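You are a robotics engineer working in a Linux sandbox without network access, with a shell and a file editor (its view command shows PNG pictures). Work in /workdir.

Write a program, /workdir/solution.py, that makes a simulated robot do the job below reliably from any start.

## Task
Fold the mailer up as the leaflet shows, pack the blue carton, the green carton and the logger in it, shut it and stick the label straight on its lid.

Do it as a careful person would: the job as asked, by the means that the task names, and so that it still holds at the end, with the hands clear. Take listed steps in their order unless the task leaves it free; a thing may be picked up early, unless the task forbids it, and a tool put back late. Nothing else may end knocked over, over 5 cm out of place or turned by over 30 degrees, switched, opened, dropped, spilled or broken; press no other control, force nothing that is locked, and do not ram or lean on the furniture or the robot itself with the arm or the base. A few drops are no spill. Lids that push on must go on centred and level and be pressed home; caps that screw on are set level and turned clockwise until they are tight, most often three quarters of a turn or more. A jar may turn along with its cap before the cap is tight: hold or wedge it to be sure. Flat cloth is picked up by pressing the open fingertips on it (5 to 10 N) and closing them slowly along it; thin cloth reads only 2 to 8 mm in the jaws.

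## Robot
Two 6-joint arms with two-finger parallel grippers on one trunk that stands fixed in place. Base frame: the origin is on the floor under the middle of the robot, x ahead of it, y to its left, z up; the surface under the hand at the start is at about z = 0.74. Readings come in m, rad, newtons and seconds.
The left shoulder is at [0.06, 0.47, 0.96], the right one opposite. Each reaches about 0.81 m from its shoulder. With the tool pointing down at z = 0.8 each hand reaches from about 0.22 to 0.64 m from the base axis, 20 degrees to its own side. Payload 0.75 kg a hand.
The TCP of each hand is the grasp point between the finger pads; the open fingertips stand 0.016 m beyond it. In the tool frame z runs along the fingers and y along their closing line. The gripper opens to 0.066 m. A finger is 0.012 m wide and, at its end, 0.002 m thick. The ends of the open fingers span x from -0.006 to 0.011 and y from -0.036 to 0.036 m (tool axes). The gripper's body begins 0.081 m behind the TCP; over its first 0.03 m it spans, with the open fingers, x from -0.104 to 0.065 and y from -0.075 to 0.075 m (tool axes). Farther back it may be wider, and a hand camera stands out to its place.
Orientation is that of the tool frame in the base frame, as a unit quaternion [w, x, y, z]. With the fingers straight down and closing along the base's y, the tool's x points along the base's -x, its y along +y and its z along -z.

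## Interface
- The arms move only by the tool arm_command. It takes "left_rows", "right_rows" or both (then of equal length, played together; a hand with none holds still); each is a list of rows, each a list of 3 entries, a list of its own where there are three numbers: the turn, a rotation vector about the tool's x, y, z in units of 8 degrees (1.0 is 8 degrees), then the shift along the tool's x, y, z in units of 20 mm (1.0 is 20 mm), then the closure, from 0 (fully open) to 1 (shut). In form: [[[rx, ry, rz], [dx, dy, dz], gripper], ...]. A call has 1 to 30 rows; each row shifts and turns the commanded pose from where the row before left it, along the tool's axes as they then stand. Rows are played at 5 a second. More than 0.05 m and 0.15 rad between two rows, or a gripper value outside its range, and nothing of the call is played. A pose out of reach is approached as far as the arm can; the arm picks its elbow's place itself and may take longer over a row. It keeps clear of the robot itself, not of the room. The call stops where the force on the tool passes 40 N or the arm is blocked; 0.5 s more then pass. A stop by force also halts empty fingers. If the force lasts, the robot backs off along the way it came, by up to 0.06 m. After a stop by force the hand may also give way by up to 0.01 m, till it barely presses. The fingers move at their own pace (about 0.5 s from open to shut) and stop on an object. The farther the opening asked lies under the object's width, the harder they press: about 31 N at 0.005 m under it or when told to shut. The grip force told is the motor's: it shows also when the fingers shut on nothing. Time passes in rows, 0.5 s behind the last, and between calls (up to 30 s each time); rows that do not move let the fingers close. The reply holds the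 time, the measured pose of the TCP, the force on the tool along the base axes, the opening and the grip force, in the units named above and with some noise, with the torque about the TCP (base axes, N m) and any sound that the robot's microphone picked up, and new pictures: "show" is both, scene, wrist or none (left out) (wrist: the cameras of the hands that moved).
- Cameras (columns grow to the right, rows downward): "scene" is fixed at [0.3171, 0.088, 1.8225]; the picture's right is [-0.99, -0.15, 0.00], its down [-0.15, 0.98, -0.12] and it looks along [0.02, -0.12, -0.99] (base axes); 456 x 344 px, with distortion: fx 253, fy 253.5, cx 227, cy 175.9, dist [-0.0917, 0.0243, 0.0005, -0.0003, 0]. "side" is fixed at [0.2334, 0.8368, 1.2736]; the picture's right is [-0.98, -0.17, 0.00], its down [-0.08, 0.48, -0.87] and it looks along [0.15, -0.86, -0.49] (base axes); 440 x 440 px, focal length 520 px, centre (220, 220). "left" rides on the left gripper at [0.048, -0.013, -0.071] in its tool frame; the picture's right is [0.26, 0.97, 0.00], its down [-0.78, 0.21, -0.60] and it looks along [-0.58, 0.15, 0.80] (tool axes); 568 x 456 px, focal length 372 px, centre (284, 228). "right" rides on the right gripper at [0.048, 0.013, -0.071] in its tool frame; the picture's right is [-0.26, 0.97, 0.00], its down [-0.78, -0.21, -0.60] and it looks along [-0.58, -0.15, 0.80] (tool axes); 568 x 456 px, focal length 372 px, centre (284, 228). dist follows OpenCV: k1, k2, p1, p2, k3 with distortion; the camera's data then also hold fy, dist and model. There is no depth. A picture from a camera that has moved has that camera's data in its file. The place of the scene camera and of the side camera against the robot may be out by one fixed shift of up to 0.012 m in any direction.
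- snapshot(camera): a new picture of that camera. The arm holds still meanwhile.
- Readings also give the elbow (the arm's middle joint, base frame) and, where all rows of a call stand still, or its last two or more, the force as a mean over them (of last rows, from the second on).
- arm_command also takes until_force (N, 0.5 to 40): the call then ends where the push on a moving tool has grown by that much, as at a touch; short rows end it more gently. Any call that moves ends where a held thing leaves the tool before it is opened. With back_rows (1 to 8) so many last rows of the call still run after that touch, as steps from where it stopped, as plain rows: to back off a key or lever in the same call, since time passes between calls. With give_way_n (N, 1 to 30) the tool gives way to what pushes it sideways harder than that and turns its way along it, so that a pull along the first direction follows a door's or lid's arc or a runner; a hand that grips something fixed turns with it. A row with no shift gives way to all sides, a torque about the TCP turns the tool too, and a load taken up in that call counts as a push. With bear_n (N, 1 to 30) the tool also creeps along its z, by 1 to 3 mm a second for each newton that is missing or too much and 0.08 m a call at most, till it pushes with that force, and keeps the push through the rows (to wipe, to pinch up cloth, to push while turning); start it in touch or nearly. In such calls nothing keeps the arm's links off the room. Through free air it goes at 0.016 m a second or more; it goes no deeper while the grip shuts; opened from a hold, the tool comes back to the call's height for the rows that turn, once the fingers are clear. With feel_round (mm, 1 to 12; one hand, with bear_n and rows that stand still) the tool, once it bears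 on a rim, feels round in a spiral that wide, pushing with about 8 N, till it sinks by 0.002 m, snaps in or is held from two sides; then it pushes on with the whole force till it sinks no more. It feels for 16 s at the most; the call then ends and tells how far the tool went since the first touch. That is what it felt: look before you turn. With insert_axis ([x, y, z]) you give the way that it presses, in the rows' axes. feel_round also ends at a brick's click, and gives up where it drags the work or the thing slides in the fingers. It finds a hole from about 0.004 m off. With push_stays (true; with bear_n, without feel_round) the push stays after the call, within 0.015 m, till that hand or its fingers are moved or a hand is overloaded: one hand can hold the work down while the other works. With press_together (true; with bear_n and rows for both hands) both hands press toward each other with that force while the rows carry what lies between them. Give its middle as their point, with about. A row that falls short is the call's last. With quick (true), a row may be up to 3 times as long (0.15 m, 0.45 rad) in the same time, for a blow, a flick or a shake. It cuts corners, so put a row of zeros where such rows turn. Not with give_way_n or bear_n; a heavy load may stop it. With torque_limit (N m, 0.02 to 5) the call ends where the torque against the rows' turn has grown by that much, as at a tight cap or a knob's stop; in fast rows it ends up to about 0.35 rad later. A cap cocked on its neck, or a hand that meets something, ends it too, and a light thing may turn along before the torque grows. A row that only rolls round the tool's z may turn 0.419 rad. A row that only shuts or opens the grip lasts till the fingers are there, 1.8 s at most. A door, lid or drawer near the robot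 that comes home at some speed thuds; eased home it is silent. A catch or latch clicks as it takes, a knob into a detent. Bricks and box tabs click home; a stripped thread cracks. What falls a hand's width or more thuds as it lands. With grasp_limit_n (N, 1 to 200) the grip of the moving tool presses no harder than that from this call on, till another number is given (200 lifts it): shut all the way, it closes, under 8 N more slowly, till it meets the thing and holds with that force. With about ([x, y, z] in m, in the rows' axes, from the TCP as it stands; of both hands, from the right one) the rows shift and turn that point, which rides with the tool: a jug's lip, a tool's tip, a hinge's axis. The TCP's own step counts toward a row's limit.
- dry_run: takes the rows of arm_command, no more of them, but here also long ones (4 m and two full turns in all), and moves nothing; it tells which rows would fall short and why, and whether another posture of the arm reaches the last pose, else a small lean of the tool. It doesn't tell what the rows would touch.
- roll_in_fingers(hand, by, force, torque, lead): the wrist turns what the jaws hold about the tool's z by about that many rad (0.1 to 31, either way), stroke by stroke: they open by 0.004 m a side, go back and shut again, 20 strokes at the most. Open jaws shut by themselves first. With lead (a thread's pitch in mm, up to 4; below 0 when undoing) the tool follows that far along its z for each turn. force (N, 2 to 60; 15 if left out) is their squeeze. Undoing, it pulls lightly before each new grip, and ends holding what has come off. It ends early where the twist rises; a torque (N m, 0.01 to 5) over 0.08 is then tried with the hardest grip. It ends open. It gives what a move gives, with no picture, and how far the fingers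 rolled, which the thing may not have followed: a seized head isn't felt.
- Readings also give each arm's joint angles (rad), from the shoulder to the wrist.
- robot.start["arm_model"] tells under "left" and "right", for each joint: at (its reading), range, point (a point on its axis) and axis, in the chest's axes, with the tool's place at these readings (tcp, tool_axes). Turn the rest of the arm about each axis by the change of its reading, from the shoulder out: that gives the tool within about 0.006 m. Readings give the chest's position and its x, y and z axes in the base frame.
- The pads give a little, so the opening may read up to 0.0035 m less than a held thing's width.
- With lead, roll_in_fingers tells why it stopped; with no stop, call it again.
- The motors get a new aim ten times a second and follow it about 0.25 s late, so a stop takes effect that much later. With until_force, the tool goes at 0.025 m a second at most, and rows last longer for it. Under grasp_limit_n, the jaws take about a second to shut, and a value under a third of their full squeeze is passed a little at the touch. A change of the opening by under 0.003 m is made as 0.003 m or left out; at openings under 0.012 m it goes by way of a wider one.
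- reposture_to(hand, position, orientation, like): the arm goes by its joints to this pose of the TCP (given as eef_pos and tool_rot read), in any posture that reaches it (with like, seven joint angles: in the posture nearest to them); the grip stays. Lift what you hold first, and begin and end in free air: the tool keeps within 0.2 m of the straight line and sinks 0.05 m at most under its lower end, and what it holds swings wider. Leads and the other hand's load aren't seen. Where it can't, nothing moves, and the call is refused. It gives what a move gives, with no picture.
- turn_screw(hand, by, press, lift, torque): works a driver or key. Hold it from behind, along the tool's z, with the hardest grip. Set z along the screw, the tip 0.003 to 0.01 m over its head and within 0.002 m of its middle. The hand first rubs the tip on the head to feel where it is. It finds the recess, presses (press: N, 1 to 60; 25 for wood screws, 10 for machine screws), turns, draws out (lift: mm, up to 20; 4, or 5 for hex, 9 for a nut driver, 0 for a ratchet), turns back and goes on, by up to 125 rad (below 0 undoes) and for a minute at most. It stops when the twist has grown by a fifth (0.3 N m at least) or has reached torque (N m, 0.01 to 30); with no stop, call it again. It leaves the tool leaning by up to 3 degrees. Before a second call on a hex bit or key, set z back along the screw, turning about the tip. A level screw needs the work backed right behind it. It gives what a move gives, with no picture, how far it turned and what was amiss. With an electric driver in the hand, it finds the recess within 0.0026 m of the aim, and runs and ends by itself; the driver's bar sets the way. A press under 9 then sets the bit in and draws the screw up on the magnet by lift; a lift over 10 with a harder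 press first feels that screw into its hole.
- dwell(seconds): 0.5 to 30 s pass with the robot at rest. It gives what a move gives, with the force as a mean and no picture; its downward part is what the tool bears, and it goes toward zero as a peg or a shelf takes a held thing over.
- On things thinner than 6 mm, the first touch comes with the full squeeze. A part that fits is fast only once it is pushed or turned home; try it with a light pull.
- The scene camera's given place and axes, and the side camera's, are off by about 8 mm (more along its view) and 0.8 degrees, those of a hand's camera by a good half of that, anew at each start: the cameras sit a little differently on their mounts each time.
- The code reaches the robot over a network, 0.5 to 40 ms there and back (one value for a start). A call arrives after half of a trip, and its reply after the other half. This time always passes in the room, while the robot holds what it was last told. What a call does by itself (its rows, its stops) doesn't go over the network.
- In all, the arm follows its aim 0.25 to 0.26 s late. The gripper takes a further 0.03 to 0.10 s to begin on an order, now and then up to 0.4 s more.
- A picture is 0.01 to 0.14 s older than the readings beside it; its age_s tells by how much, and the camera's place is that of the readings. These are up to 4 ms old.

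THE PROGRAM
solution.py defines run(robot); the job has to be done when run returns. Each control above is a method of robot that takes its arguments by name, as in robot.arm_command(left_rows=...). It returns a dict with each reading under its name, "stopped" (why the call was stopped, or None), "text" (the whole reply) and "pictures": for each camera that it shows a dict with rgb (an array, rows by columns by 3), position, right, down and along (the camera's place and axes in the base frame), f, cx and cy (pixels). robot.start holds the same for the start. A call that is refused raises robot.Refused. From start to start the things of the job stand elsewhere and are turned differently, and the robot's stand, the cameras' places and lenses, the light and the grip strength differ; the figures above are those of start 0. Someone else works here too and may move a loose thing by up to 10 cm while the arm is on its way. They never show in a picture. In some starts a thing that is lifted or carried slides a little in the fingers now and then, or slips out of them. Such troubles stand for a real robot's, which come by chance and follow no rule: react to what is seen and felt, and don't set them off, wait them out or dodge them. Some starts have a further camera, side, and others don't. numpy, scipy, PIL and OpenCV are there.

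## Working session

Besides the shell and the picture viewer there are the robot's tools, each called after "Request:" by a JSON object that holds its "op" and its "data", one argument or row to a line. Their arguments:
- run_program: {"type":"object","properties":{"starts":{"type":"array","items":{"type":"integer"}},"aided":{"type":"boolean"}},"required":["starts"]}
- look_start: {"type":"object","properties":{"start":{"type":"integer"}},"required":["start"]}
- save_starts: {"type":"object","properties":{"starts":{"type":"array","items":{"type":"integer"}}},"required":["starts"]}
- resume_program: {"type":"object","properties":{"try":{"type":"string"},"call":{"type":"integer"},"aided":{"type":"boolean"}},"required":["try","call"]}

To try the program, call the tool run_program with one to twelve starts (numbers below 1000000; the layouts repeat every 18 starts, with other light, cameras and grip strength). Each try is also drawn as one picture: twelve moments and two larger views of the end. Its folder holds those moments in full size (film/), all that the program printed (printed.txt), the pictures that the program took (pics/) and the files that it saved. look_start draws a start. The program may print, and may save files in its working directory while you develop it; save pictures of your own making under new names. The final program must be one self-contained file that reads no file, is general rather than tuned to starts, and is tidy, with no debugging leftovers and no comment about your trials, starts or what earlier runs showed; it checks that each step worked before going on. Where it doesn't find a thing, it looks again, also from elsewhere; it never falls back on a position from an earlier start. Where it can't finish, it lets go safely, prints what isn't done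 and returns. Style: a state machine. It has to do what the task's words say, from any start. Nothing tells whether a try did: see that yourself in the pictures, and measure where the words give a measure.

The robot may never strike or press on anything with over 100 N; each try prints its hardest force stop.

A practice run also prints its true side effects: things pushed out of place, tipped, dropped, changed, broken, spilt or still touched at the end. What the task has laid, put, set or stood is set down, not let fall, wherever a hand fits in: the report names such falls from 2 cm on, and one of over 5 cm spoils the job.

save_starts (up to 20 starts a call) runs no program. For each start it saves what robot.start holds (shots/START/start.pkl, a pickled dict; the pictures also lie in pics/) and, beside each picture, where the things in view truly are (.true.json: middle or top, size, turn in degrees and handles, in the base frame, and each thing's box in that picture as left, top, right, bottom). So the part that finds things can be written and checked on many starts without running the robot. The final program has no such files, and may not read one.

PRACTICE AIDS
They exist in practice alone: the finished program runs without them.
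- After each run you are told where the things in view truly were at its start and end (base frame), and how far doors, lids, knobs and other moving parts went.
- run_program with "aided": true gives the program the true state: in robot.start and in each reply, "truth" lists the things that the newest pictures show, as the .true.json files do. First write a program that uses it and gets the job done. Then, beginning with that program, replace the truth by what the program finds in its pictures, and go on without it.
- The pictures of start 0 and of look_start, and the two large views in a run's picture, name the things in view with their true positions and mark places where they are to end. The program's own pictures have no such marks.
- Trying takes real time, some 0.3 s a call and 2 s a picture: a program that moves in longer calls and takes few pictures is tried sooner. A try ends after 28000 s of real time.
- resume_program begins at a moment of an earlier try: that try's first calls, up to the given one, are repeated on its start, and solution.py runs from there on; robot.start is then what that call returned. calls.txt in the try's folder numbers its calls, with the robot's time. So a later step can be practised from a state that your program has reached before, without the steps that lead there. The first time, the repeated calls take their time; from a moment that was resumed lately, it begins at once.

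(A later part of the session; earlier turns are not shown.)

```bash
cd /workdir; cat dev/p1_base.py dev/p2_arm.py
```

```text
import re
from collections import namedtuple
from functools import partial

import cv2
import numpy as np
from scipy.optimize import least_squares
from scipy.spatial.transform import Rotation

HANDS = ('left', 'right')
SIDE = {'left': 1, 'right': -1}
OTHER = {'left': 'right', 'right': 'left'}
X, Y, Z = np.eye(3)
DOWN = np.diag([-1.0, 1.0, -1.0])
TABLE = 0.74
CARD = 0.0028
OPEN = 0.066
TIP = 0.016
CELL = 0.005
FIRST_CELL = np.array([0.15, -0.6])

ITEMS = {'blue carton': (92, 44, 30), 'green carton': (82, 40, 20), 'logger': (70, 36, 18)}     # sizes in mm
BOARD = (130, 230, 8)
LABEL = (90, 60, 0.1)
FEEDER, FEEDER_AT = (118, 120, 75), (38, 0, -37.5)     # its middle as seen from the label

Thing = namedtuple('Thing', 'p R')


class Setback(Exception):
    """An attempt at a step has to be broken off."""


class Trouble(Exception):
    """A step did not work and cannot be mended."""


# ---------------------------------------------------------------- geometry

def unit(v):
    v = np.asarray(v, float)
    return v / np.linalg.norm(v)


def from_rotvec(v):
    return cv2.Rodrigues(np.asarray(v, float))[0]


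def to_rotvec(R):
    return Rotation.from_matrix(R).as_rotvec()


def from_quat(q):
    return Rotation.from_quat([q[1], q[2], q[3], q[0]]).as_matrix()


def rot(axis, degrees):
    return from_rotvec(unit(axis) * np.radians(degrees))


def frame(z, y):
    """Tool orientation with the fingers along z and the closing line as near to y as it can be."""
    z = unit(z)
    y = unit(np.asarray(y, float) - z * np.dot(y, z))
    return np.column_stack([np.cross(y, z), y, z])


def wrap(degrees, period=360.0):
    return (degrees + period / 2) % period - period / 2


def mm(*values):
    return np.array(values, float) / 1000


def cos_sin(degrees):
    return np.cos(np.radians(degrees)), np.sin(np.radians(degrees))


def origin(place):
    """The point on the table under a place, which is (x, y, yaw in degrees)."""
    return np.array([place[0], place[1], TABLE])


def apart(a, b):
    """How far the mailer's walls move between two places."""
    return np.hypot(*(a - b)[:2]) + 0.1 * np.radians(abs(a[2] - b[2]))


def sample(image, pixels, outside=None, interpolation=cv2.INTER_LINEAR):
    shape = pixels.shape[:-1]
    grid = pixels.reshape(-1, shape[-1], 2).astype(np.float32)
    border = dict(borderMode=cv2.BORDER_REPLICATE) if outside is None else dict(borderValue=outside)
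    return cv2.remap(image, grid[..., 0], grid[..., 1], interpolation, **border).reshape(*shape, *image.shape[2:])


# ---------------------------------------------------------------- the blank

def make_blank():
    """Each panel's parent, a point and the axis of its crease, and its outline on the flat blank.

    The mailer's frame has u toward the lid, v to the left and its origin under the middle of the floor.
    """
    def mirrored(half):
        return half + [(u, -v) for u, v in reversed(half)]

    panels = {
        'floor': (None, (0, 0), (0, 1), mirrored([(-54, 95.8), (54, 95.8)])),
        'front': ('floor', (-54, 0), (0, 1),
                  mirrored([(-54, 92.4), (-108.8, 92.4), (-108.8, 12), (-101, 8.5), (-98, 3)])),
        'back': ('floor', (54, 0), (0, -1), mirrored([(54, 92.4), (108.9, 92.4)])),
        'lid': ('back', (108.9, 0), (0, -1), mirrored([(108.9, 84.4), (214.3, 84.4)])),
        'tuck': ('lid', (214.3, 0), (0, -1),
                 mirrored([(214.3, 80), (240, 80), (249, 78), (256, 73), (261, 66), (263, 58)]))}
    ear = [(56.8, 92.4), (56.8, 138), (61, 142), (91, 142), (105.3, 118), (107, 92.4)]
    wing = [(112, 84.4), (114, 93), (121, 104), (137, 119), (156.5, 130), (191, 130), (207, 84.4)]
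    inner = [(51, 157.4), (48.5, 210.6), (38, 210.6), (36.5, 213.4), (20, 213.4), (18.5, 210.6)]
    for side, s in SIDE.items():
        for name, parent, v, outline in (
                ('back ear', 'back', 92.4, ear),
                ('front ear', 'front', 92.4, [(-u, v) for u, v in ear]),
                ('wing', 'lid', 84.4, wing),
                ('outer', 'floor', 95.8, [(-55, 95.8), (55, 95.8), (55, 150.8), (-55, 150.8)]),
                ('top', side + ' outer', 150.8, [(-51, 150.8), (51, 150.8), (51, 157.4), (-51, 157.4)]),
                ('inner', side + ' top', 157.4, inner + [(-u, v) for u, v in reversed(inner)])):
            panels[side + ' ' + name] = (parent, (0, s * v), (s, 0), [(u, s * v) for u, v in outline])
    half = CARD * 500
    return {name: (parent, mm(*point, half), np.array([*axis, 0.0]), np.array([mm(u, v, half) for u, v in outline]))
            for name, (parent, point, axis, outline) in panels.items()}


BLANK = make_blank()


def panel_poses(angles):
    """Turn and shift that take each panel from the flat blank to its place, for crease angles in degrees."""
    poses = {'floor': (np.eye(3), np.zeros(3))}
    for name, (parent, point, axis, _) in BLANK.items():
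        if parent:
            R, t = poses[parent]
            fold = from_rotvec(axis * np.radians(angles.get(name, 0.0)))
            poses[name] = (R @ fold, t + R @ (point - fold @ point))
    return poses


def rolled(angles, hand):
    return angles[hand + ' outer'] > 80 and angles[hand + ' top'] + angles[hand + ' inner'] > 165


def owner(points):
    """The number of the panel that covers each point of the flat blank, or -1."""
    return sample(OWNERS, (points[..., None, :2] + 0.3) * 2000, -1, cv2.INTER_NEAREST)[..., 0]


def make_edges(step=0.005):
    """A map of the flat blank, and points round each panel: its number, place, outward direction, and whether it is a cut."""
    owners, edges = np.full((1200, 1200), -1, np.float32), []
    for k, (_, _, _, outline) in enumerate(BLANK.values()):
        cv2.fillPoly(owners, [np.round((outline[:, :2] + 0.3) * 2000).astype(np.int32)], k)
        ahead = np.roll(outline, -1, 0)
        sense = np.sign(np.cross(outline, ahead)[:, 2].sum())
        for a, b in zip(outline, ahead):
            count = max(1, round(np.linalg.norm(b - a) / step))
            edges += [(k, a + (b - a) * (i + 0.5) / count, np.cross(unit(b - a), Z) * sense) for i in range(count)]
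    return owners, *map(np.array, zip(*edges))


OWNERS, EDGE_PANELS, EDGE_POINTS, EDGE_OUTWARD = make_edges()
EDGE_CUT = owner(EDGE_POINTS + 0.0009 * EDGE_OUTWARD) < 0


def folded(angles, panels=EDGE_PANELS, points=EDGE_POINTS):
    """Where points of the flat blank are on the folded mailer."""
    R, t = map(np.array, zip(*panel_poses(angles).values()))
    return (R[panels] @ points[..., None])[..., 0] + t[panels]


# ---------------------------------------------------------------- the arms

JOINTS = [0, 1, 3, 4, 5, 6]
FRICTION = mm(2.2, 1.5, 7.2, 1.8, 2.8, 1.8)     # rad by which a joint trails its command
LOADED = mm(0.0, 1.65, 0.0, 0.0, 0.0, 0.0)      # more of that for each N m of the arm's weight
SAG = mm(0.0, 2.2, 2.0, 4.0, 2.5, 1.0)          # rad by which a joint yields to each N m of that weight
STIFFNESS = np.array([80.0, 250, 200, 70, 60, 12])     # N m for each rad
PLAY = np.radians([0.03, 0.03, 0.03, 0.12, 0.12, 0.2])     # what the calibration leaves unexplained
NO_PUSH = np.zeros(3)

Pose = namedtuple('Pose', 'p R opening push', defaults=[NO_PUSH])


class Arm:
    """Kinematics of one arm, its calibration, and an estimate of the command that it holds."""

    def __init__(self, start, hand):
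        model, chest = start['arm_model'][hand], np.array(start['chest position'])
        self.hand = hand
        self.at = np.array(model['at'])[JOINTS]
        self.range = np.array(model['range'])[JOINTS]
        self.points = np.array(model['point'])[JOINTS] + chest
        self.axes = np.array([unit(model['axis'][i]) for i in JOINTS])
        self.tcp = np.array(model['tcp']) + chest
        self.tool = Rotation.from_matrix(np.array(model['tool_axes']).T).as_matrix()
        self.offset, self.shift = np.zeros(6), np.zeros(3)
        along = unit([-0.578, SIDE[hand] * 0.153, 0.8016])
        right = unit(np.cross(along, Z))
        self.mount = (np.column_stack([right, np.cross(along, right), along]), mm(48, -SIDE[hand] * 12.7, -72))
        self.read(start)
        self.restart()
        self.opening = self.width

    def chain(self, q):
        R, t, points, axes = np.eye(3), np.zeros(3), [], []
        for point, axis, angle in zip(self.points, self.axes, q - self.at):
            points.append(R @ point + t)
            axes.append(R @ axis)
            turn = from_rotvec(axis * angle)
            t = t + R @ (point - turn @ point)
            R = R @ turn
        return R @ self.tcp + t, R @ self.tool, np.array(points), np.array(axes)

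    def solve(self, p, R, q):
        """Joint angles near q that give the pose, and by how much they miss it."""
        for _ in range(60):
            p0, R0, points, axes = self.chain(q)
            error = np.r_[p - p0, 0.2 * to_rotvec(R @ R0.T)]
            if np.linalg.norm(error) < 2e-5:
                break
            J = np.vstack([np.cross(axes, p0 - points).T, 0.2 * axes.T])
            step = J.T @ np.linalg.solve(J @ J.T + 1e-5 * np.eye(6), error)
            q = np.clip(q + step * min(1.0, 0.3 / np.abs(step).max()), self.range[:, 0], self.range[:, 1])
        return q, np.linalg.norm(error)

    def posture(self, p, R):
        """Joint angles, elbow up, for any number of poses, and the distance from the shoulder to the wrist."""
        upper, lower, hand = 0.3059, 0.3, 0.2
        reach = p - hand * R[..., 2] - self.points[1]
        span = np.linalg.norm(reach, axis=-1)
        level = np.hypot(reach[..., 0], reach[..., 1])
        out = reach * [1, 1, 0] / level[..., None]
        rise = np.arctan2(reach[..., 2], level) + np.arccos(np.clip((upper ** 2 + span ** 2 - lower ** 2) / (2 * upper * span), -1, 1))
        bend = np.arccos(np.clip((span ** 2 - upper ** 2 - lower ** 2) / (2 * upper * lower), -1, 1))
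        forearm = out * np.cos(rise - bend)[..., None] + Z * np.sin(rise - bend)[..., None]
        axis = np.cross(forearm, R[..., 2])

        def turn(a, b, about):
            return -SIDE[self.hand] * np.arctan2((np.cross(a, b) * about).sum(-1), (a * b).sum(-1))

        return np.stack([turn(X, out, Z), 1.3734 - rise, bend + 0.1974, turn(np.cross(Z, out), axis, forearm),
                         np.arccos((forearm * R[..., 2]).sum(-1)), turn(axis, R[..., 1], R[..., 2])], -1), span

    def strain(self, p, R):
        """How near poses are to what the arm can do: under 0 is at ease, 1 is at a limit."""
        q, span = self.posture(p, R)
        return np.max([(span - 0.568) / 0.022, (0.19 - span) / 0.04, (0.42 - q[..., 4]) / 0.16, (q[..., 4] - 2.0) / 0.15,
                       (np.abs(q[..., 3]) - 2.5) / 0.35, (np.abs(q[..., 5]) - 2.75) / 0.2], 0)

    def raised(self, p, R, height):
        """The position lifted to the height, and drawn toward the shoulder as far as that takes."""
        p = np.array([p[0], p[1], max(p[2], height)])
        while self.posture(p, R)[1] > 0.58:
            p -= 0.003 * unit((p - 0.2 * R[:, 2] - self.points[1]) * [1, 1, 0])
        return p

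    def softness(self, q):
        """How far each joint sags, and how far it trails."""
        p, R, points, axes = self.chain(q)
        weights = ((1, 7.8, (points[1] + 2 * points[2]) / 3), (2, 7.4, (points[2] + points[4]) / 2),
                   (5, 8.8, 0.6 * points[4] + 0.4 * p - 0.01 * R[:, 0]))
        load = sum(w * np.cross(axes, c - points)[:, 2] * (np.arange(6) <= last) for last, w, c in weights)
        return SAG * load, FRICTION + LOADED * np.abs(load)

    def restart(self):
        """After a stop, the command lies where the arm is."""
        self.aim, self.wound, self.command = self.q, self.q, self.q + self.softness(self.q)[0]
        self.lean, self.push, self.trust, self.planted = np.zeros(6), NO_PUSH, 0, False

    def read(self, reply):
        hand = self.hand
        self.q = self.solve(reply[hand + '_eef_pos'] + self.shift, from_quat(reply[hand + '_tool_rot']),
                            np.array(reply[hand + '_joint angles'])[JOINTS])[0]
        self.width = reply[hand + '_gripper_width']
        self.force = np.array(reply[hand + '_wrist_force'])

    def adjust(self, offset, shift, mount):
        """Take over a calibration: the joints' offsets, a shift of the whole arm and the camera's mount."""
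        self.offset, self.mount = offset, mount
        self.shift, self.points, self.tcp = self.shift + shift, self.points + shift, self.tcp + shift

    def pose(self):
        """Where the tool truly is."""
        return self.chain(self.q + self.offset)[:2]

    def aimed(self):
        """Where the tool was last sent."""
        return self.chain(self.aim + self.offset)[:2]

    def burden(self):
        """The force that the tool exerts beyond its planned push, to judge by how far it lags."""
        p, R, points, axes = self.chain(self.aim + self.offset)
        J = np.cross(axes, p + TIP * R[:, 2] - points).T
        return np.linalg.solve(J / STIFFNESS @ J.T, J @ (self.aim - self.q))

    def camera(self, q):
        p, R = self.chain(q + self.offset)[:2]
        return R @ self.mount[0], p + R @ self.mount[1]

    def settle(self, before):
        """After a move through free air, the joints' friction tells where the command must lie."""
        sag, friction = self.softness(self.q)
        self.trust += 1
        lag = self.command - sag - self.q
        sliding = (np.abs(self.q - before) > 0.002) & (np.abs(self.lean) > 0.9)
        lag += max(0.3, 1 / self.trust) * (np.where(sliding, self.lean * friction, np.clip(lag, -friction, friction)) - lag)
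        self.command = self.q + sag + lag

    def rows(self, poses):
        """Rows that take the true tool through the poses, led ahead by the joints' friction, sag and push."""
        q, wound, lean, command, rows, plan = self.aim, self.wound, self.lean, self.command, [], []
        p0, R0 = self.chain(command)[:2]
        for p, R, opening, push in poses:
            q, miss = self.solve(p, R, q + self.offset)
            if miss > 0.002:
                raise Setback(f'the {self.hand} hand cannot reach {np.round(p, 3)}')
            points, axes = self.chain(q)[2:]
            q = q - self.offset
            goal = q + np.cross(axes, p + TIP * R[:, 2] - points) @ push / STIFFNESS
            wound, lean = goal, lean if self.planted else np.clip(lean + (goal - wound) / 0.0008, -1, 1)
            sag, friction = self.softness(q)
            ahead = wound + lean * friction + sag
            p1, R1 = self.chain(ahead)[:2]
            excess = max(1.0, np.linalg.norm(p1 - p0) / 0.046, np.linalg.norm(to_rotvec(R0.T @ R1)) / 0.14)
            command = command + (ahead - command) / excess
            p1, R1 = self.chain(command)[:2]
            rows.append([(to_rotvec(R0.T @ R1) / np.radians(8)).tolist(), (R0.T @ (p1 - p0) / 0.02).tolist(),
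                         float(np.clip(1 - opening / OPEN, 0, 1))])
            plan.append((q, wound, command, lean, push))
            p0, R0 = p1, R1
        return rows, plan


class Body:
    """Both arms and the cameras."""

    def __init__(self, robot):
        self.robot = robot
        self.arms = {hand: Arm(robot.start, hand) for hand in HANDS}
        self.fixed = {name: camera_pose(picture) for name, picture in robot.start['pictures'].items()
                      if name not in HANDS}
        self.reply, self.clicks = robot.start, 0

    def listen(self, reply):
        self.clicks += sum(line.count('click') for line in reply.get('text', '').splitlines() if line.startswith('heard'))
        return reply

    def take(self, reply):
        self.reply = self.listen(reply)
        for arm in self.arms.values():
            arm.read(reply)

    def move(self, ways, step=0.025, turn=0.11, touching=False, rest=0, **options):
        """Take the hands, in step, through their waypoints: position, orientation, opening and, if any, push."""
        poses = {hand: [] for hand in ways}
        now = {hand: (*self.arms[hand].aimed(), self.arms[hand].opening, self.arms[hand].push) for hand in ways}
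        for k in range(max(len(way) for way in ways.values())):
            goal = {hand: [a if b is None else b for a, b in zip(now[hand], (*way[min(k, len(way) - 1)], NO_PUSH))]
                    for hand, way in ways.items()}
            turns = {hand: to_rotvec(goal[hand][1] @ now[hand][1].T) for hand in ways}
            count = max(1, *(int(np.ceil(max(np.linalg.norm(goal[hand][0] - now[hand][0]) / step,
                                             np.linalg.norm(goal[hand][3] - now[hand][3]) / 4,
                                             np.linalg.norm(turns[hand]) / turn) - 0.1)) for hand in ways))
            for hand in ways:
                (p0, R0, w0, f0), (p1, _, w1, f1) = now[hand], goal[hand]
                poses[hand] += [(p0 + (p1 - p0) * t, from_rotvec(turns[hand] * t) @ R0, w0 + (w1 - w0) * t, f0 + (f1 - f0) * t)
                                for t in np.arange(1, count + 1) / count]
            now = goal
        return self.play({hand: way + way[-1:] * rest for hand, way in poses.items()}, touching, options)

    def travel(self, goals, height):
        """Take the hands up to the height, over to their goals by the joints, and down."""
        ways = {}
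        for hand, goal in goals.items():
            arm = self.arms[hand]
            p, R = arm.aimed()
            start = arm.solve(arm.raised(p, R, height), R, arm.aim + arm.offset)[0]
            above = arm.raised(goal.p, goal.R, height)
            end = arm.solve(above, goal.R, arm.posture(above, goal.R)[0])[0]
            way = [arm.chain(start + (end - start) * t)[:2] for t in np.linspace(0, 1, 9)]
            ways[hand] = [Pose(arm.raised(p, R, height - 0.01), R, arm.opening if k == 0 else goal.opening)
                          for k, (p, R) in enumerate(way)] + [goal]
        return self.move(ways, step=0.03, turn=0.12)

    def play(self, poses, touching, options):
        """Send one row for each pose; go on where a call only ended because a flap gave way between the jaws."""
        while poses:
            plans = {hand: self.arms[hand].rows(way[:30]) for hand, way in poses.items()}
            before = {hand: self.arms[hand].q for hand in poses}
            try:
                self.take(self.robot.arm_command(**{hand + '_rows': plan[0] for hand, plan in plans.items()}, show='none', **options))
            except self.robot.Refused as refusal:
                raise Setback(f'a move was refused: {refusal}')
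            stopped = self.reply['stopped']
            done = min(30, *(len(way) for way in poses.values()))
            gave = re.search(r'row (\d+).*held thing left', self.reply['text']) if touching else None
            if gave:
                done = min(done, int(gave[1]))
            for hand, way in poses.items():
                arm = self.arms[hand]
                arm.aim, arm.wound, arm.command, arm.lean, arm.push = plans[hand][1][done - 1]
                arm.last, arm.opening = way[done - 1], way[done - 1][2]
            if stopped or 'out of reach' in self.reply['text']:
                pressing = {hand: [arm.last] * 2 for hand, arm in self.arms.items() if arm.planted}
                for hand in HANDS if stopped else poses:
                    self.arms[hand].restart()
                if not gave or (pressing and not self.play(pressing, False, {})):
                    return False
                for hand in pressing:
                    self.arms[hand].planted = True
                done -= done > 1
            elif not touching and done == max(len(way) for way in poses.values()):
                for hand in poses:
                    if not self.arms[hand].push.any():
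                        self.arms[hand].settle(before[hand])
            poses = {hand: way[done:] for hand, way in poses.items() if way[done:]}
        return True

    def look(self, name):
        """A new picture, with the camera's calibrated pose."""
        picture = prepare(self.listen(self.robot.snapshot(camera=name))['pictures'][name])
        picture['name'] = name
        if name in HANDS:
            picture['q'] = self.arms[name].q
        picture['pose'] = self.arms[name].camera(picture['q']) if name in HANDS else self.fixed[name]
        return picture
```

```bash
cd /workdir; cat dev/p3_see.py
```

```text
# ---------------------------------------------------------------- seeing

def camera_pose(picture):
    return np.column_stack([picture['right'], picture['down'], picture['along']]), np.array(picture['position'], float)


def project(picture, pose, points):
    """Pixels of points, for a camera whose axes and place are given in the points' frame."""
    local = (points - pose[1]) @ pose[0]
    depth = np.maximum(local[..., 2], 0.01)
    x, y = local[..., 0] / depth, local[..., 1] / depth
    if 'dist' in picture:
        k1, k2, p1, p2, k3 = picture['dist']
        r = np.minimum(x * x + y * y, 2.0)
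        x, y = x * k + 2 * p1 * x * y + p2 * (r + 2 * x * x), y * k + p1 * (r + 2 * y * y) + 2 * p2 * x * y
    return np.stack([picture['f'] * x + picture['cx'], picture.get('fy', picture['f']) * y + picture['cy']], -1) - 0.5


def paint(picture, outlines):
    """A mask of the picture's size that is 1 inside any of the outlines, which are in pixels."""
    mask = np.zeros(picture['red'].shape, np.uint8)
    for outline in outlines:
        cv2.fillPoly(mask, [np.round(np.clip(outline, -4000, 4000) * 8).astype(np.int32)], 1, shift=3)
    return mask


def prepare(picture):
    """Add the smoothed colours, the masks of the card, the table top and all else that is bright, and the cut edges."""
    smooth = cv2.GaussianBlur(picture['rgb'].astype(np.float32), (0, 0), 0.8)
    r, g, b = cv2.split(smooth)
    greenish = (g - r) / (g + r + 8)
    card = (greenish > 0.14) & (b > 0.5 * g) & (b < 1.15 * g)
    table = (g > 70) & (g > 0.93 * r) & (greenish < 0.14) & (b < 0.85 * g)
    bare = (g > 0.55 * np.percentile(g, 90)) & (greenish < 0.12)
    ridge = cv2.morphologyEx(-greenish, cv2.MORPH_TOPHAT, np.ones((7, 7)))
    return dict(picture, smooth=smooth, red=r, card=card.astype(np.float32), table=table.astype(np.float32),
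                bare=bare.astype(np.float32), ridge=ridge, near_ridge=np.clip(cv2.dilate(ridge, np.ones((3, 3))) / 0.1 - 0.9, -0.4, 0.6))


def seen_from(place, pose):
    """A camera's pose in the frame of a thing that lies on the table at place = (x, y, yaw)."""
    R = rot(Z, place[2])
    return R.T @ pose[0], R.T @ (pose[1] - [place[0], place[1], TABLE])


def nudged(pose, shift, degrees):
    return from_rotvec(np.radians(degrees)) @ pose[0], pose[1] + shift


Edges = namedtuple('Edges', 'panels flat pixels normals cut')


def hidden(points, eye, angles):
    """Which points lie behind a panel."""
    R, t = map(np.array, zip(*panel_poses(angles).values()))
    a, b = (eye - t[:, None]) @ R, (points - t[:, None]) @ R
    share = (a[..., 2] - CARD / 2) / (a[..., 2] - b[..., 2] + 1e-9)
    crossed = owner(a + np.clip(share, 0, 1)[..., None] * (b - a)) == np.arange(len(R))[:, None]
    return (crossed & (share > 0) & (np.abs(b[..., 2] - CARD / 2) > 0.001) & (share < 1)).any(0)


def edges_in_view(picture, pose, angles):
    """The mailer's mask in a picture, and the points on its silhouette and on the cut edges that show inside it."""
    steps = np.array([0 * EDGE_OUTWARD, EDGE_OUTWARD, np.cross(Z, EDGE_OUTWARD), 0 * EDGE_OUTWARD + Z])
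    points = folded(angles, points=EDGE_POINTS + 1e-4 * steps)
    pixels = project(picture, pose, points)
    (outward, along, upward), pixels = (pixels[1:] - pixels[0]) * CARD / 1e-4, pixels[0]
    mask = paint(picture, np.split(pixels, np.flatnonzero(np.diff(EDGE_PANELS)) + 1))
    normals = along[:, ::-1] * [-1, 1] / (np.linalg.norm(along, axis=1, keepdims=True) + 1e-12)
    normals *= np.sign((normals * outward).sum(1, keepdims=True))
    thickness = (normals * upward).sum(1)
    shown = (pixels > 4).all(1) & (pixels < np.array(mask.shape[::-1]) - 5).all(1) & ((points[0] - pose[1]) @ pose[0][:, 2] > 0.03)
    outer = sample(mask, pixels[:, None] + normals[:, None] * np.array([[3], [5], [9]])).max(1) == 0
    cut = EDGE_CUT & ~outer & (np.abs(thickness) > 0.9) & (((points[1] - points[0]) * (pose[1] - points[0])).sum(1) > 0)
    keep = shown & (outer | cut & ~hidden(points[0], pose[1], angles))
    face = 0.5 * (np.sign(thickness) * outer)[:, None]
    return mask, Edges(*(part[keep] for part in (EDGE_PANELS, EDGE_POINTS + CARD * face * Z, pixels + face * upward, normals, cut)))


def find_edges(picture, edges, reach):
    """Distance along each normal to the step from card to background, or to the cut edge, and whether there is one."""
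    if not len(edges.cut):
        return np.zeros(0), np.zeros(0, bool)
    offsets = np.arange(-reach - 8, reach + 8.1, 0.5)
    lines = edges.pixels[:, None] + edges.normals[:, None] * offsets[:, None]
    red, card, ridge, ground = (sample(image, lines) for image in (
        picture['red'], picture['card'], picture['ridge'], picture['table'] + picture['bare']))
    k = np.arange(16, len(offsets) - 16)
    rise = (red[:, k + 2] - red[:, k - 2]) / (red[:, k + 2] + red[:, k - 2] + 200)
    inside = np.maximum.reduce([card[:, k - 6], card[:, k - 11], card[:, k - 16]]) > 0.5
    beyond = np.maximum(card[:, k + 8], card[:, k + 14]) > 0.5
    cut = edges.cut[:, None]
    response = np.where(cut, (ridge[:, k - 2] + ridge[:, k] + ridge[:, k + 2]) / 3, rise)
    valid = inside & np.where(cut, beyond & (response > 0.06), (ground[:, k + 6] > 0.5) & (rise > 0.03))
    score = response * valid * (1 - 0.5 * (offsets[k] / (reach + 1)) ** 2)
    i, j = np.arange(len(lines)), np.clip(score.argmax(1), 1, len(k) - 2)
    a, b, c = response[i, j - 1], response[i, j], response[i, j + 1]
    return offsets[k][j] + 0.5 * np.clip(0.5 * (a - c) / np.minimum(a - 2 * b + c, -1e-6), -1, 1), score[i, j] > 0


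def matched_edges(picture, pose, angles, reach):
    """The edge points that are found within reach, with the pixels where they are found."""
    edges = edges_in_view(picture, pose, angles)[1]
    shift, good = find_edges(picture, edges, reach)
    return Edges(*(part[good] for part in edges._replace(pixels=edges.pixels + edges.normals * shift[:, None])))


def edge_errors(picture, pose, angles, edges):
    return ((project(picture, pose, folded(angles, edges.panels, edges.flat)) - edges.pixels) * edges.normals).sum(1)


def robust_step(misfit, x, reach):
    """One step toward the least misfit, which is in pixels; x is in units of its own expected spread."""
    r = misfit(x)
    J = np.stack([(misfit(x + 1e-3 * e) - r) / 1e-3 for e in np.eye(len(x))], 1)
    step = np.zeros(len(x))
    for scale in (reach, reach / 2, reach / 3, reach / 4):
        weight = 1 / (1 + ((r + J @ step) / max(scale, 1.5)) ** 2) ** 2 / max(2.0, reach / 2) ** 2
        step = -np.linalg.solve(J.T @ (J * weight[:, None]) + np.eye(len(x)), J.T @ (weight * r) + x)
    return x + step


def fit_edges(pictures, model, size, reaches):
    """Fit the mailer to the pictures; model(x) gives the cameras' poses in the mailer's frame and the crease angles."""
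    x = np.zeros(size)
    for reach in reaches:
        poses, angles = model(x)
        matches = [matched_edges(picture, pose, angles, reach) for picture, pose in zip(pictures, poses)]
        panels, flat = np.concatenate([edges.panels for edges in matches]), np.vstack([edges.flat for edges in matches])
        ends = np.cumsum([len(edges.cut) for edges in matches])[:-1]

        def misfit(x):
            poses, angles = model(x)
            return np.concatenate([((project(picture, pose, points) - edges.pixels) * edges.normals).sum(1) for picture, pose, edges, points
                                   in zip(pictures, poses, matches, np.split(folded(angles, panels, flat), ends))])

        x = robust_step(misfit, x, reach)
    return x


def match_shape(picture, evidence, height, parts, yaws, step=0.004):
    """Where a shape, painted from outlines with weights, fits best on the evidence at a height, and its mean evidence there."""
    xs, ys = np.arange(-0.1, 0.9, step), np.arange(-0.75, 0.75, step)
    pixels = project(picture, picture['pose'], np.stack(np.meshgrid(xs, ys, [TABLE + height], indexing='ij'), -1)[:, :, 0])
    view = sample(evidence.astype(np.float32), pixels, 0)
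    half = int(max(np.linalg.norm(outline, axis=1).max() for outline, _ in parts) / step) + 2
    best = (-np.inf, None)
    for yaw in yaws:
        shape = np.zeros((2 * half + 1,) * 2, np.float32)
        for outline, weight in parts:
            cv2.fillPoly(shape, [np.round(((outline @ rot(Z, yaw).T)[:, 1::-1] / step + half) * 8).astype(np.int32)], weight, shift=3)
        score = cv2.matchTemplate(view, shape, cv2.TM_CCORR) / np.abs(shape).sum()
        i, j = np.unravel_index(score.argmax(), score.shape)
        if score[i, j] > best[0]:
            best = (score[i, j], np.array([xs[i + half], ys[j + half], yaw]))
    return best[::-1]


def find_flat_blank(picture):
    """Place of the flat blank in a picture from above, and how well it fits there, from -1 to 1."""
    outlines = [panel[3] for panel in BLANK.values()]
    margins = [outline + 0.02 * np.array([*cos_sin(angle), 0]) for outline in outlines for angle in range(0, 360, 45)]
    return match_shape(picture, picture['card'] - picture['table'], CARD,
                       [(outline, -1) for outline in margins] + [(outline, 1) for outline in outlines], range(-60, 61, 3))


def align_camera(picture, place):
    """The flat blank's edge points, as found in the picture of an uncalibrated camera."""
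    pose = seen_from(place, picture['pose'])
    edges = edges_in_view(picture, pose, {})[1]
    if len(edges.cut) < 20:
        return edges
    turns = np.stack(np.meshgrid(*[np.arange(-6, 6.1, 1.0)] * 2, np.arange(-6, 6.1, 2.0)), -1).reshape(-1, 3) @ pose[0].T
    pixels = np.array([project(picture, nudged(pose, 0, turn), edges.flat) for turn in turns])
    evidence = picture['card'] - picture['table']
    score = sum(sample(evidence, pixels - d * edges.normals, 0) - sample(evidence, pixels + d * edges.normals, 0) for d in (4, 9))
    pose = nudged(pose, 0, turns[score.sum(1).argmax()])
    x = fit_edges([picture], lambda x: ([nudged(pose, x[:3] * 0.015, x[3:] * 3)], {}), 6, (20, 14, 9, 5, 3))
    pose = nudged(pose, x[:3] * 0.015, x[3:] * 3)
    edges = matched_edges(picture, pose, {}, 3)
    good = (np.abs(edge_errors(picture, pose, {}, edges)) < 1.5) & ~edges.cut
    return Edges(*(part[good] for part in edges))


def fingertip_outline():
    points, directions = [], []
    for s in (-1, 1):
        a, b, c, d = np.array([mm(7.5, 34, 18.5), mm(-2.9, 34, 18.5), mm(-13.5, 36.9, -11.5), mm(13.2, 49.6, -11.5)]) * [1, s, 1]
        for start, end, count in ((d, a + mm(0, s * 1.2, 0), 14), (a, b, 8), (b, c, 14)):
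            points.append(start + (end - start) * np.linspace(0.12, 0.88, count)[:, None])
            directions.append(np.tile((end - start) * s, (count, 1)))
    return np.vstack(points), np.vstack(directions)


def find_fingertips(arm, pictures):
    """The open fingers stay dark in all pictures: their outline tells how the camera sits on the hand."""
    picture = pictures[0]
    bright = np.max([p['smooth'][..., 1] for p in pictures], 0)
    R, p = arm.mount
    points, directions = fingertip_outline()

    def outline(shift):
        pixels = project(picture, (R, p + shift), points)
        along = project(picture, (R, p + shift), points + 1e-3 * directions) - pixels
        return pixels, along[:, ::-1] * [-1, 1] / np.linalg.norm(along, axis=1, keepdims=True)

    shifts = np.stack(np.meshgrid(*[np.arange(-0.0165, 0.017, 0.0015)] * 3), -1).reshape(-1, 3)
    pixels, normals = project(picture, (R, p), points - shifts[:, None]), outline(0)[1]
    level = np.log(bright + 30)
    shift = shifts[np.clip(sample(level, pixels + 4 * normals) - sample(level, pixels - 4 * normals), -0.4, 0.4).mean(1).argmax()]
    for reach in (10, 6, 3):
        pixels, normals = outline(shift)
        offsets = np.arange(-reach, reach + 0.1, 0.25)
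        lines = pixels[:, None] + normals[:, None] * offsets[:, None]
        rise = sample(bright, lines + normals[:, None]) - sample(bright, lines - normals[:, None])
        targets, normals = pixels + normals * offsets[rise.argmax(1)][:, None], normals * (rise.max(1, keepdims=True) > 10)
        shift = least_squares(lambda s: ((outline(s)[0] - targets) * normals).sum(1), shift, loss='soft_l1', x_scale=0.001).x
    return shift


def calibrate(body, pictures, place):
    """Calibrate the arms and the cameras on pictures of the flat blank, and return its place."""
    matches = [(picture, align_camera(picture, place)) for picture in pictures]
    matches = [match for match in matches if len(match[1].cut) > 55]
    if any(sum(match[0]['name'] == hand for match in matches) < 4 for hand in HANDS):
        raise Setback('the blank was not seen well enough')
    mounts = {hand: nudged(arm.mount, find_fingertips(arm, [p for p in pictures if p['name'] == hand]), np.zeros(3))
              for hand, arm in body.arms.items()}

    middle = {hand: mm(450, SIDE[hand] * 300, 900) for hand in HANDS}     # where the readings are truest
    postures = {hand: arm.posture(middle[hand], DOWN)[0] for hand, arm in body.arms.items()}

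    def unpack(x):
        arms = {}
        for (hand, arm), part in zip(body.arms.items(), x[3:33].reshape(2, 15)):
            offset = np.radians([0.8, 0.4, 0.4, 2.2, 1.8, 2.5]) * part[:6]
            shift = mm(2, 2.7, 1.2) * part[6:9] + middle[hand] - arm.chain(postures[hand] + offset)[0]
            arms[hand] = (offset, shift, nudged(mounts[hand], 0.0007 * part[9:12], 0.4 * part[12:]))
        return arms

    def cameras(x):
        arms, poses = unpack(x), []
        for (picture, _), part in zip(matches, x[33:].reshape(-1, 6)):
            if picture['name'] in HANDS:
                offset, shift, mount = arms[picture['name']]
                p, R = body.arms[picture['name']].chain(picture['q'] + offset + PLAY * part)[:2]
                poses.append((R @ mount[0], p + shift + R @ mount[1]))
            else:
                poses.append(nudged(picture['pose'], 0.008 * part[:3], 0.8 * part[3:]))
        return place + x[:3] * [0.02, 0.02, 3], poses

    def misfit(x):
        where, poses = cameras(x)
        return np.concatenate([x] + [((project(picture, seen_from(where, pose), edges.flat) - edges.pixels) * edges.normals).sum(1)
                                     for (picture, edges), pose in zip(matches, poses)])

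    x = least_squares(misfit, np.zeros(33 + 6 * len(matches)), max_nfev=7).x
    where, poses = cameras(x)
    for hand, calibration in unpack(x).items():
        body.arms[hand].adjust(*calibration)
    body.fixed.update({match[0]['name']: pose for match, pose in zip(matches, poses) if match[0]['name'] not in HANDS})
    return where


def fit_mailer(pictures, place, angles, creases, reaches):
    """Refine the mailer's place, the angles of these creases and the cameras' poses."""
    count = 3 + len(creases)

    def unpack(x):
        return place + x[:3] * [0.01, 0.01, 4], {**angles, **{name: angles[name] + 5 * d for name, d in zip(creases, x[3:])}}

    def model(x):
        where, bent = unpack(x)
        return [seen_from(where, nudged(picture['pose'], part[:3] * 0.001, part[3:] * (0.2 if picture['name'] in HANDS else 0.03)))
                for picture, part in zip(pictures, x[count:].reshape(-1, 6))], bent

    x = fit_edges(pictures, model, count + 6 * len(pictures), reaches)
    return *unpack(x), model(x)[0]


def likeness(pictures, poses, angles):
    """How well the mailer, folded so, explains the pictures: card inside its outline, and cut edges where it has them."""
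    score = 0
    for picture, pose in zip(pictures, poses):
        mask, edges = edges_in_view(picture, pose, angles)
        score += cv2.sumElems((picture['card'] - picture['bare']) * mask)[0]
        if edges.cut.any():
            score += 15 * sample(picture['near_ridge'], edges.pixels[None, edges.cut]).sum()
    return score


def mismatch(pictures, poses, angles):
    """The share of the mailer's outline that the pictures contradict."""
    wrong = right = 0
    for picture, pose in zip(pictures, poses):
        edges = edges_in_view(picture, pose, angles)[1]
        if not edges.cut.all():
            scale = 0.005 * picture['f'] / np.linalg.norm(pose[1]) + 1
            inner, outer = (sample(picture['card'] - picture['bare'], (edges.pixels + d * edges.normals)[None, ~edges.cut], 0)
                            for d in (-scale, scale))
            wrong += ((inner < -0.5) & (outer < -0.5) | (outer > 0.5)).sum()
            right += ((inner > 0.5) & (outer < -0.5)).sum()
    return (wrong + 3) / (wrong + right + 3)


def search_mailer(pictures, place, angles):
    """The place within 0.16 m where most of the mailer falls on card in the pictures."""
    points = folded(angles, EDGE_PANELS[::6], (EDGE_POINTS - 0.005 * EDGE_OUTWARD)[::6])
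    shifts = np.stack(np.meshgrid(*[np.arange(-0.16, 0.161, 0.01)] * 2, [0]), -1).reshape(-1, 3)
    places = shifts + place + np.arange(-48, 49, 6)[:, None, None] * Z
    scores = [sum(sample(picture['card'] - 2 * picture['bare'],
                         project(picture, picture['pose'], (origin(place) + shifts)[:, None] + points @ rot(Z, yaw).T), 0).sum(1)
                  for picture in pictures) for yaw in places[:, 0, 2]]
    return places.reshape(-1, 3)[np.argmax(scores)]


def loose_creases(angles):
    """The creases that are free to give a little, and whose angles the pictures show."""
    held = {'lid', 'tuck', 'left wing', 'right wing'} if angles['lid'] > 80 else set()
    for hand in HANDS:
        parts = ('top', 'inner', 'outer', 'front ear', 'back ear')
        held |= {f'{hand} {part}' for part in parts[:5 if rolled(angles, hand) else 2 if angles[hand + ' outer'] > 20 else 1]}
    return [name for name in angles if name not in held]


def find_mailer(pictures, place, angles, outcomes):
    """The mailer's place and crease angles, and the mismatch that remains.

    outcomes lists the changes that the last act may have made to the angles, the intended one first.
    """
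    def refine(place, start):
        start = {**angles, **start}
        place, start, poses = fit_mailer(pictures, place, start, [name for name in loose_creases(start) if name in outcomes[0]], (20, 12, 6))
        tried = [start] + [{**angles, **outcome} for outcome in outcomes[1:]]
        best = max(tried, key=lambda bent: likeness(pictures, poses, bent) + 150 * (bent is start))
        place, best, poses = fit_mailer(pictures, place, best, loose_creases(best), (9, 5, 3, 3))
        return place, best, mismatch(pictures, poses, best), likeness(pictures, poses, best)

    fits = [refine(place, outcomes[0])]
    if fits[0][2] > 0.06:
        fits += [refine(start, guess) for guess in ([outcomes[0], {}] if outcomes[0] else [{}])
                 for start in (place, search_mailer(pictures, place, {**angles, **guess}))]
    return max(fits, key=lambda fit: fit[3])[:3]


def colour_of(picture, name):
    """How much each pixel looks like a thing: over 0.5 is its own colour."""
    r, g, b = cv2.split(picture['smooth'])
    if name == 'label':
        level = np.median(r[picture['table'] > 0]) if picture['table'].any() else 150
        return cv2.morphologyEx(np.minimum(r / level, 1.5) * (r > 0.97 * g) / 2, cv2.MORPH_CLOSE, np.ones((5, 5)))
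    own = {'blue carton': b > 1.12 * np.maximum(g, 1.5 * r) + 6, 'green carton': g > 1.8 * np.maximum(r, b) + 10,
           'logger': r > 1.55 * np.maximum(g, 2 * b) + 15}[name]
    return cv2.GaussianBlur(own.astype(np.float32), (0, 0), 0.8)


def corners(size, centre=(0, 0, 0)):
    """The corners of a box, from millimetres; the first four go round its top."""
    return mm(*centre) + mm(*size) / 2 * [(a, b, c) for c in (1, -1) for a, b in ((1, 1), (1, -1), (-1, -1), (-1, 1))]


def fit_box(pictures, name, size, thing, shifts, turns, reaches=(24, 14, 8, 5, 3)):
    """Fit a box's outline to a thing's colour, and tell the share of the outline that is found.

    shifts (mm) and turns (degrees) say how far it may lie from the given pose, along and about its own axes.
    """
    def points_of(x, points):
        p, R = model(x)
        return points @ R.T + p

    def model(x):
        return Thing(thing.p + thing.R @ (x[:3] * mm(*shifts)), thing.R @ from_rotvec(np.radians(x[3:] * turns)))

    x, box, colours = np.zeros(6), corners(size), [colour_of(picture, name) for picture in pictures]
    for reach in reaches:
        matches, count = [], 0
        for picture, colour in zip(pictures, colours):
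            hull = box[cv2.convexHull(project(picture, picture['pose'], points_of(x, box)).astype(np.float32), returnPoints=False)[:, 0]]
            points = np.vstack([np.linspace(a, b, 2 + int(np.linalg.norm(b - a) / 0.003))[1:-1] for a, b in zip(hull, np.roll(hull, -1, 0))])
            along = np.vstack([np.tile(b - a, (int(np.linalg.norm(b - a) / 0.003), 1)) for a, b in zip(hull, np.roll(hull, -1, 0))])
            pixels, ahead = project(picture, picture['pose'], points_of(x, np.array([points, points + 1e-3 * along])))
            normals = (ahead - pixels)[:, ::-1] * [1, -1] / (np.linalg.norm(ahead - pixels, axis=1, keepdims=True) + 1e-12)
            offsets = np.arange(-reach - 2, reach + 2.1, 0.5)
            profile = sample(colour, pixels[:, None] + normals[:, None] * offsets[:, None], 0)
            drop = (profile[:, 2:-6] - profile[:, 6:-2]) * (profile[:, :-8] > 0.53) * (1 - 0.4 * (offsets[4:-4] / reach) ** 2)
            targets = pixels + normals * offsets[4:-4][drop.argmax(1), None]
            good = (drop.max(1) > 0.2) & (targets > 3).all(1) & (targets < np.array(colour.shape[::-1]) - 4).all(1)
            matches.append((picture, points[good], targets[good], normals[good]))
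            count += len(points)

        def misfit(x):
            return np.concatenate([((project(picture, picture['pose'], points_of(x, points)) - targets) * normals).sum(1)
                                   for picture, points, targets, normals in matches])

        x = robust_step(misfit, robust_step(misfit, x, reach), reach)
    return model(x), (np.abs(misfit(x)) < 1.5).sum() / count


def find_item(picture, name):
    """An item's pose, length, width and height as it lies, flat or on its side, or None."""
    length, width, height = ITEMS[name]
    fits = []
    for size in ((length, width, height), (length, height, width)):
        place, score = match_shape(picture, colour_of(picture, name), (BOARD[2] + 0.8 * size[2]) / 1000,
                                   [(corners((length + 6, size[1] + 6, 0))[:4], 1)], range(0, 180, 6), 0.003)
        if score > 0.04:
            guess = Thing(origin(place) + mm(0, 0, BOARD[2] + size[2] / 2), rot(Z, place[2]))
            item, share = fit_box([picture], name, np.subtract(size, 0.4), guess, (15, 15, 3), (0, 0, 10))
            fits.append((share - 0.1 * (size[2] != height), item, size))
    share, item, size = max(fits, key=lambda fit: fit[0], default=(0, None, None))
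    return (item, size) if share > 0.4 else None


def find_label(picture):
    """The pose of the label on its feeder, with x toward the end that still sticks, or None."""
    brightness = colour_of(picture, 'label') - 0.6 * (picture['smooth'][..., 1] < 0.5 * np.percentile(picture['smooth'][..., 1], 80))
    place, score = match_shape(picture, brightness, FEEDER[2] / 1000,
                               [(corners(FEEDER, FEEDER_AT)[:4], -0.5), (corners(LABEL)[:4], 1)], range(-180, 180, 6))
    label, share = fit_box([picture], 'label', LABEL, Thing(origin(place) + mm(0, 0, FEEDER[2]), rot(Z, place[2])),
                           (10, 10, 1), (0, 0, 8), (12, 8, 5, 3))
    return (label, LABEL) if score > 0.2 and share > 0.6 else None


def shows_inside(pictures, place, name):
    """Whether an item's colour shows through the mailer's open top."""
    rim = corners((105, 176, 0), (0, 0, 57))[:4]
    return sum((colour_of(picture, name) * paint(picture, [project(picture, seen_from(place, picture['pose']), rim)])).sum()
               for picture in pictures) > 150


def table_cells(height=0.0):
    xs, ys = FIRST_CELL[0] + CELL * np.arange(140), FIRST_CELL[1] + CELL * np.arange(240)
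    return np.stack(np.meshgrid(xs, ys, [TABLE + height], indexing='ij'), -1)[:, :, 0]


def find_taken(pictures, middle):
    """The cells of the table that no picture shows as bare top or as card, and those of the board round the middle item."""
    cells = table_cells()
    free = cells[..., 0] < 0.255
    for picture in pictures:
        bare = cv2.morphologyEx(picture['card'] + picture['table'], cv2.MORPH_CLOSE, np.ones((3, 3)))
        seen = sample(bare, project(picture, picture['pose'], cells), 0) > 0.5
        free |= cv2.morphologyEx(seen.astype(np.uint8), cv2.MORPH_OPEN, cv2.getStructuringElement(cv2.MORPH_ELLIPSE, (15, 15))) > 0
    board = (np.abs((cells - middle.p) @ middle.R)[..., :2] < mm(*BOARD[:2]) / 2).all(-1)
    return board | (cv2.morphologyEx((~free).astype(np.uint8), cv2.MORPH_OPEN, np.ones((5, 5))) > 0)
```

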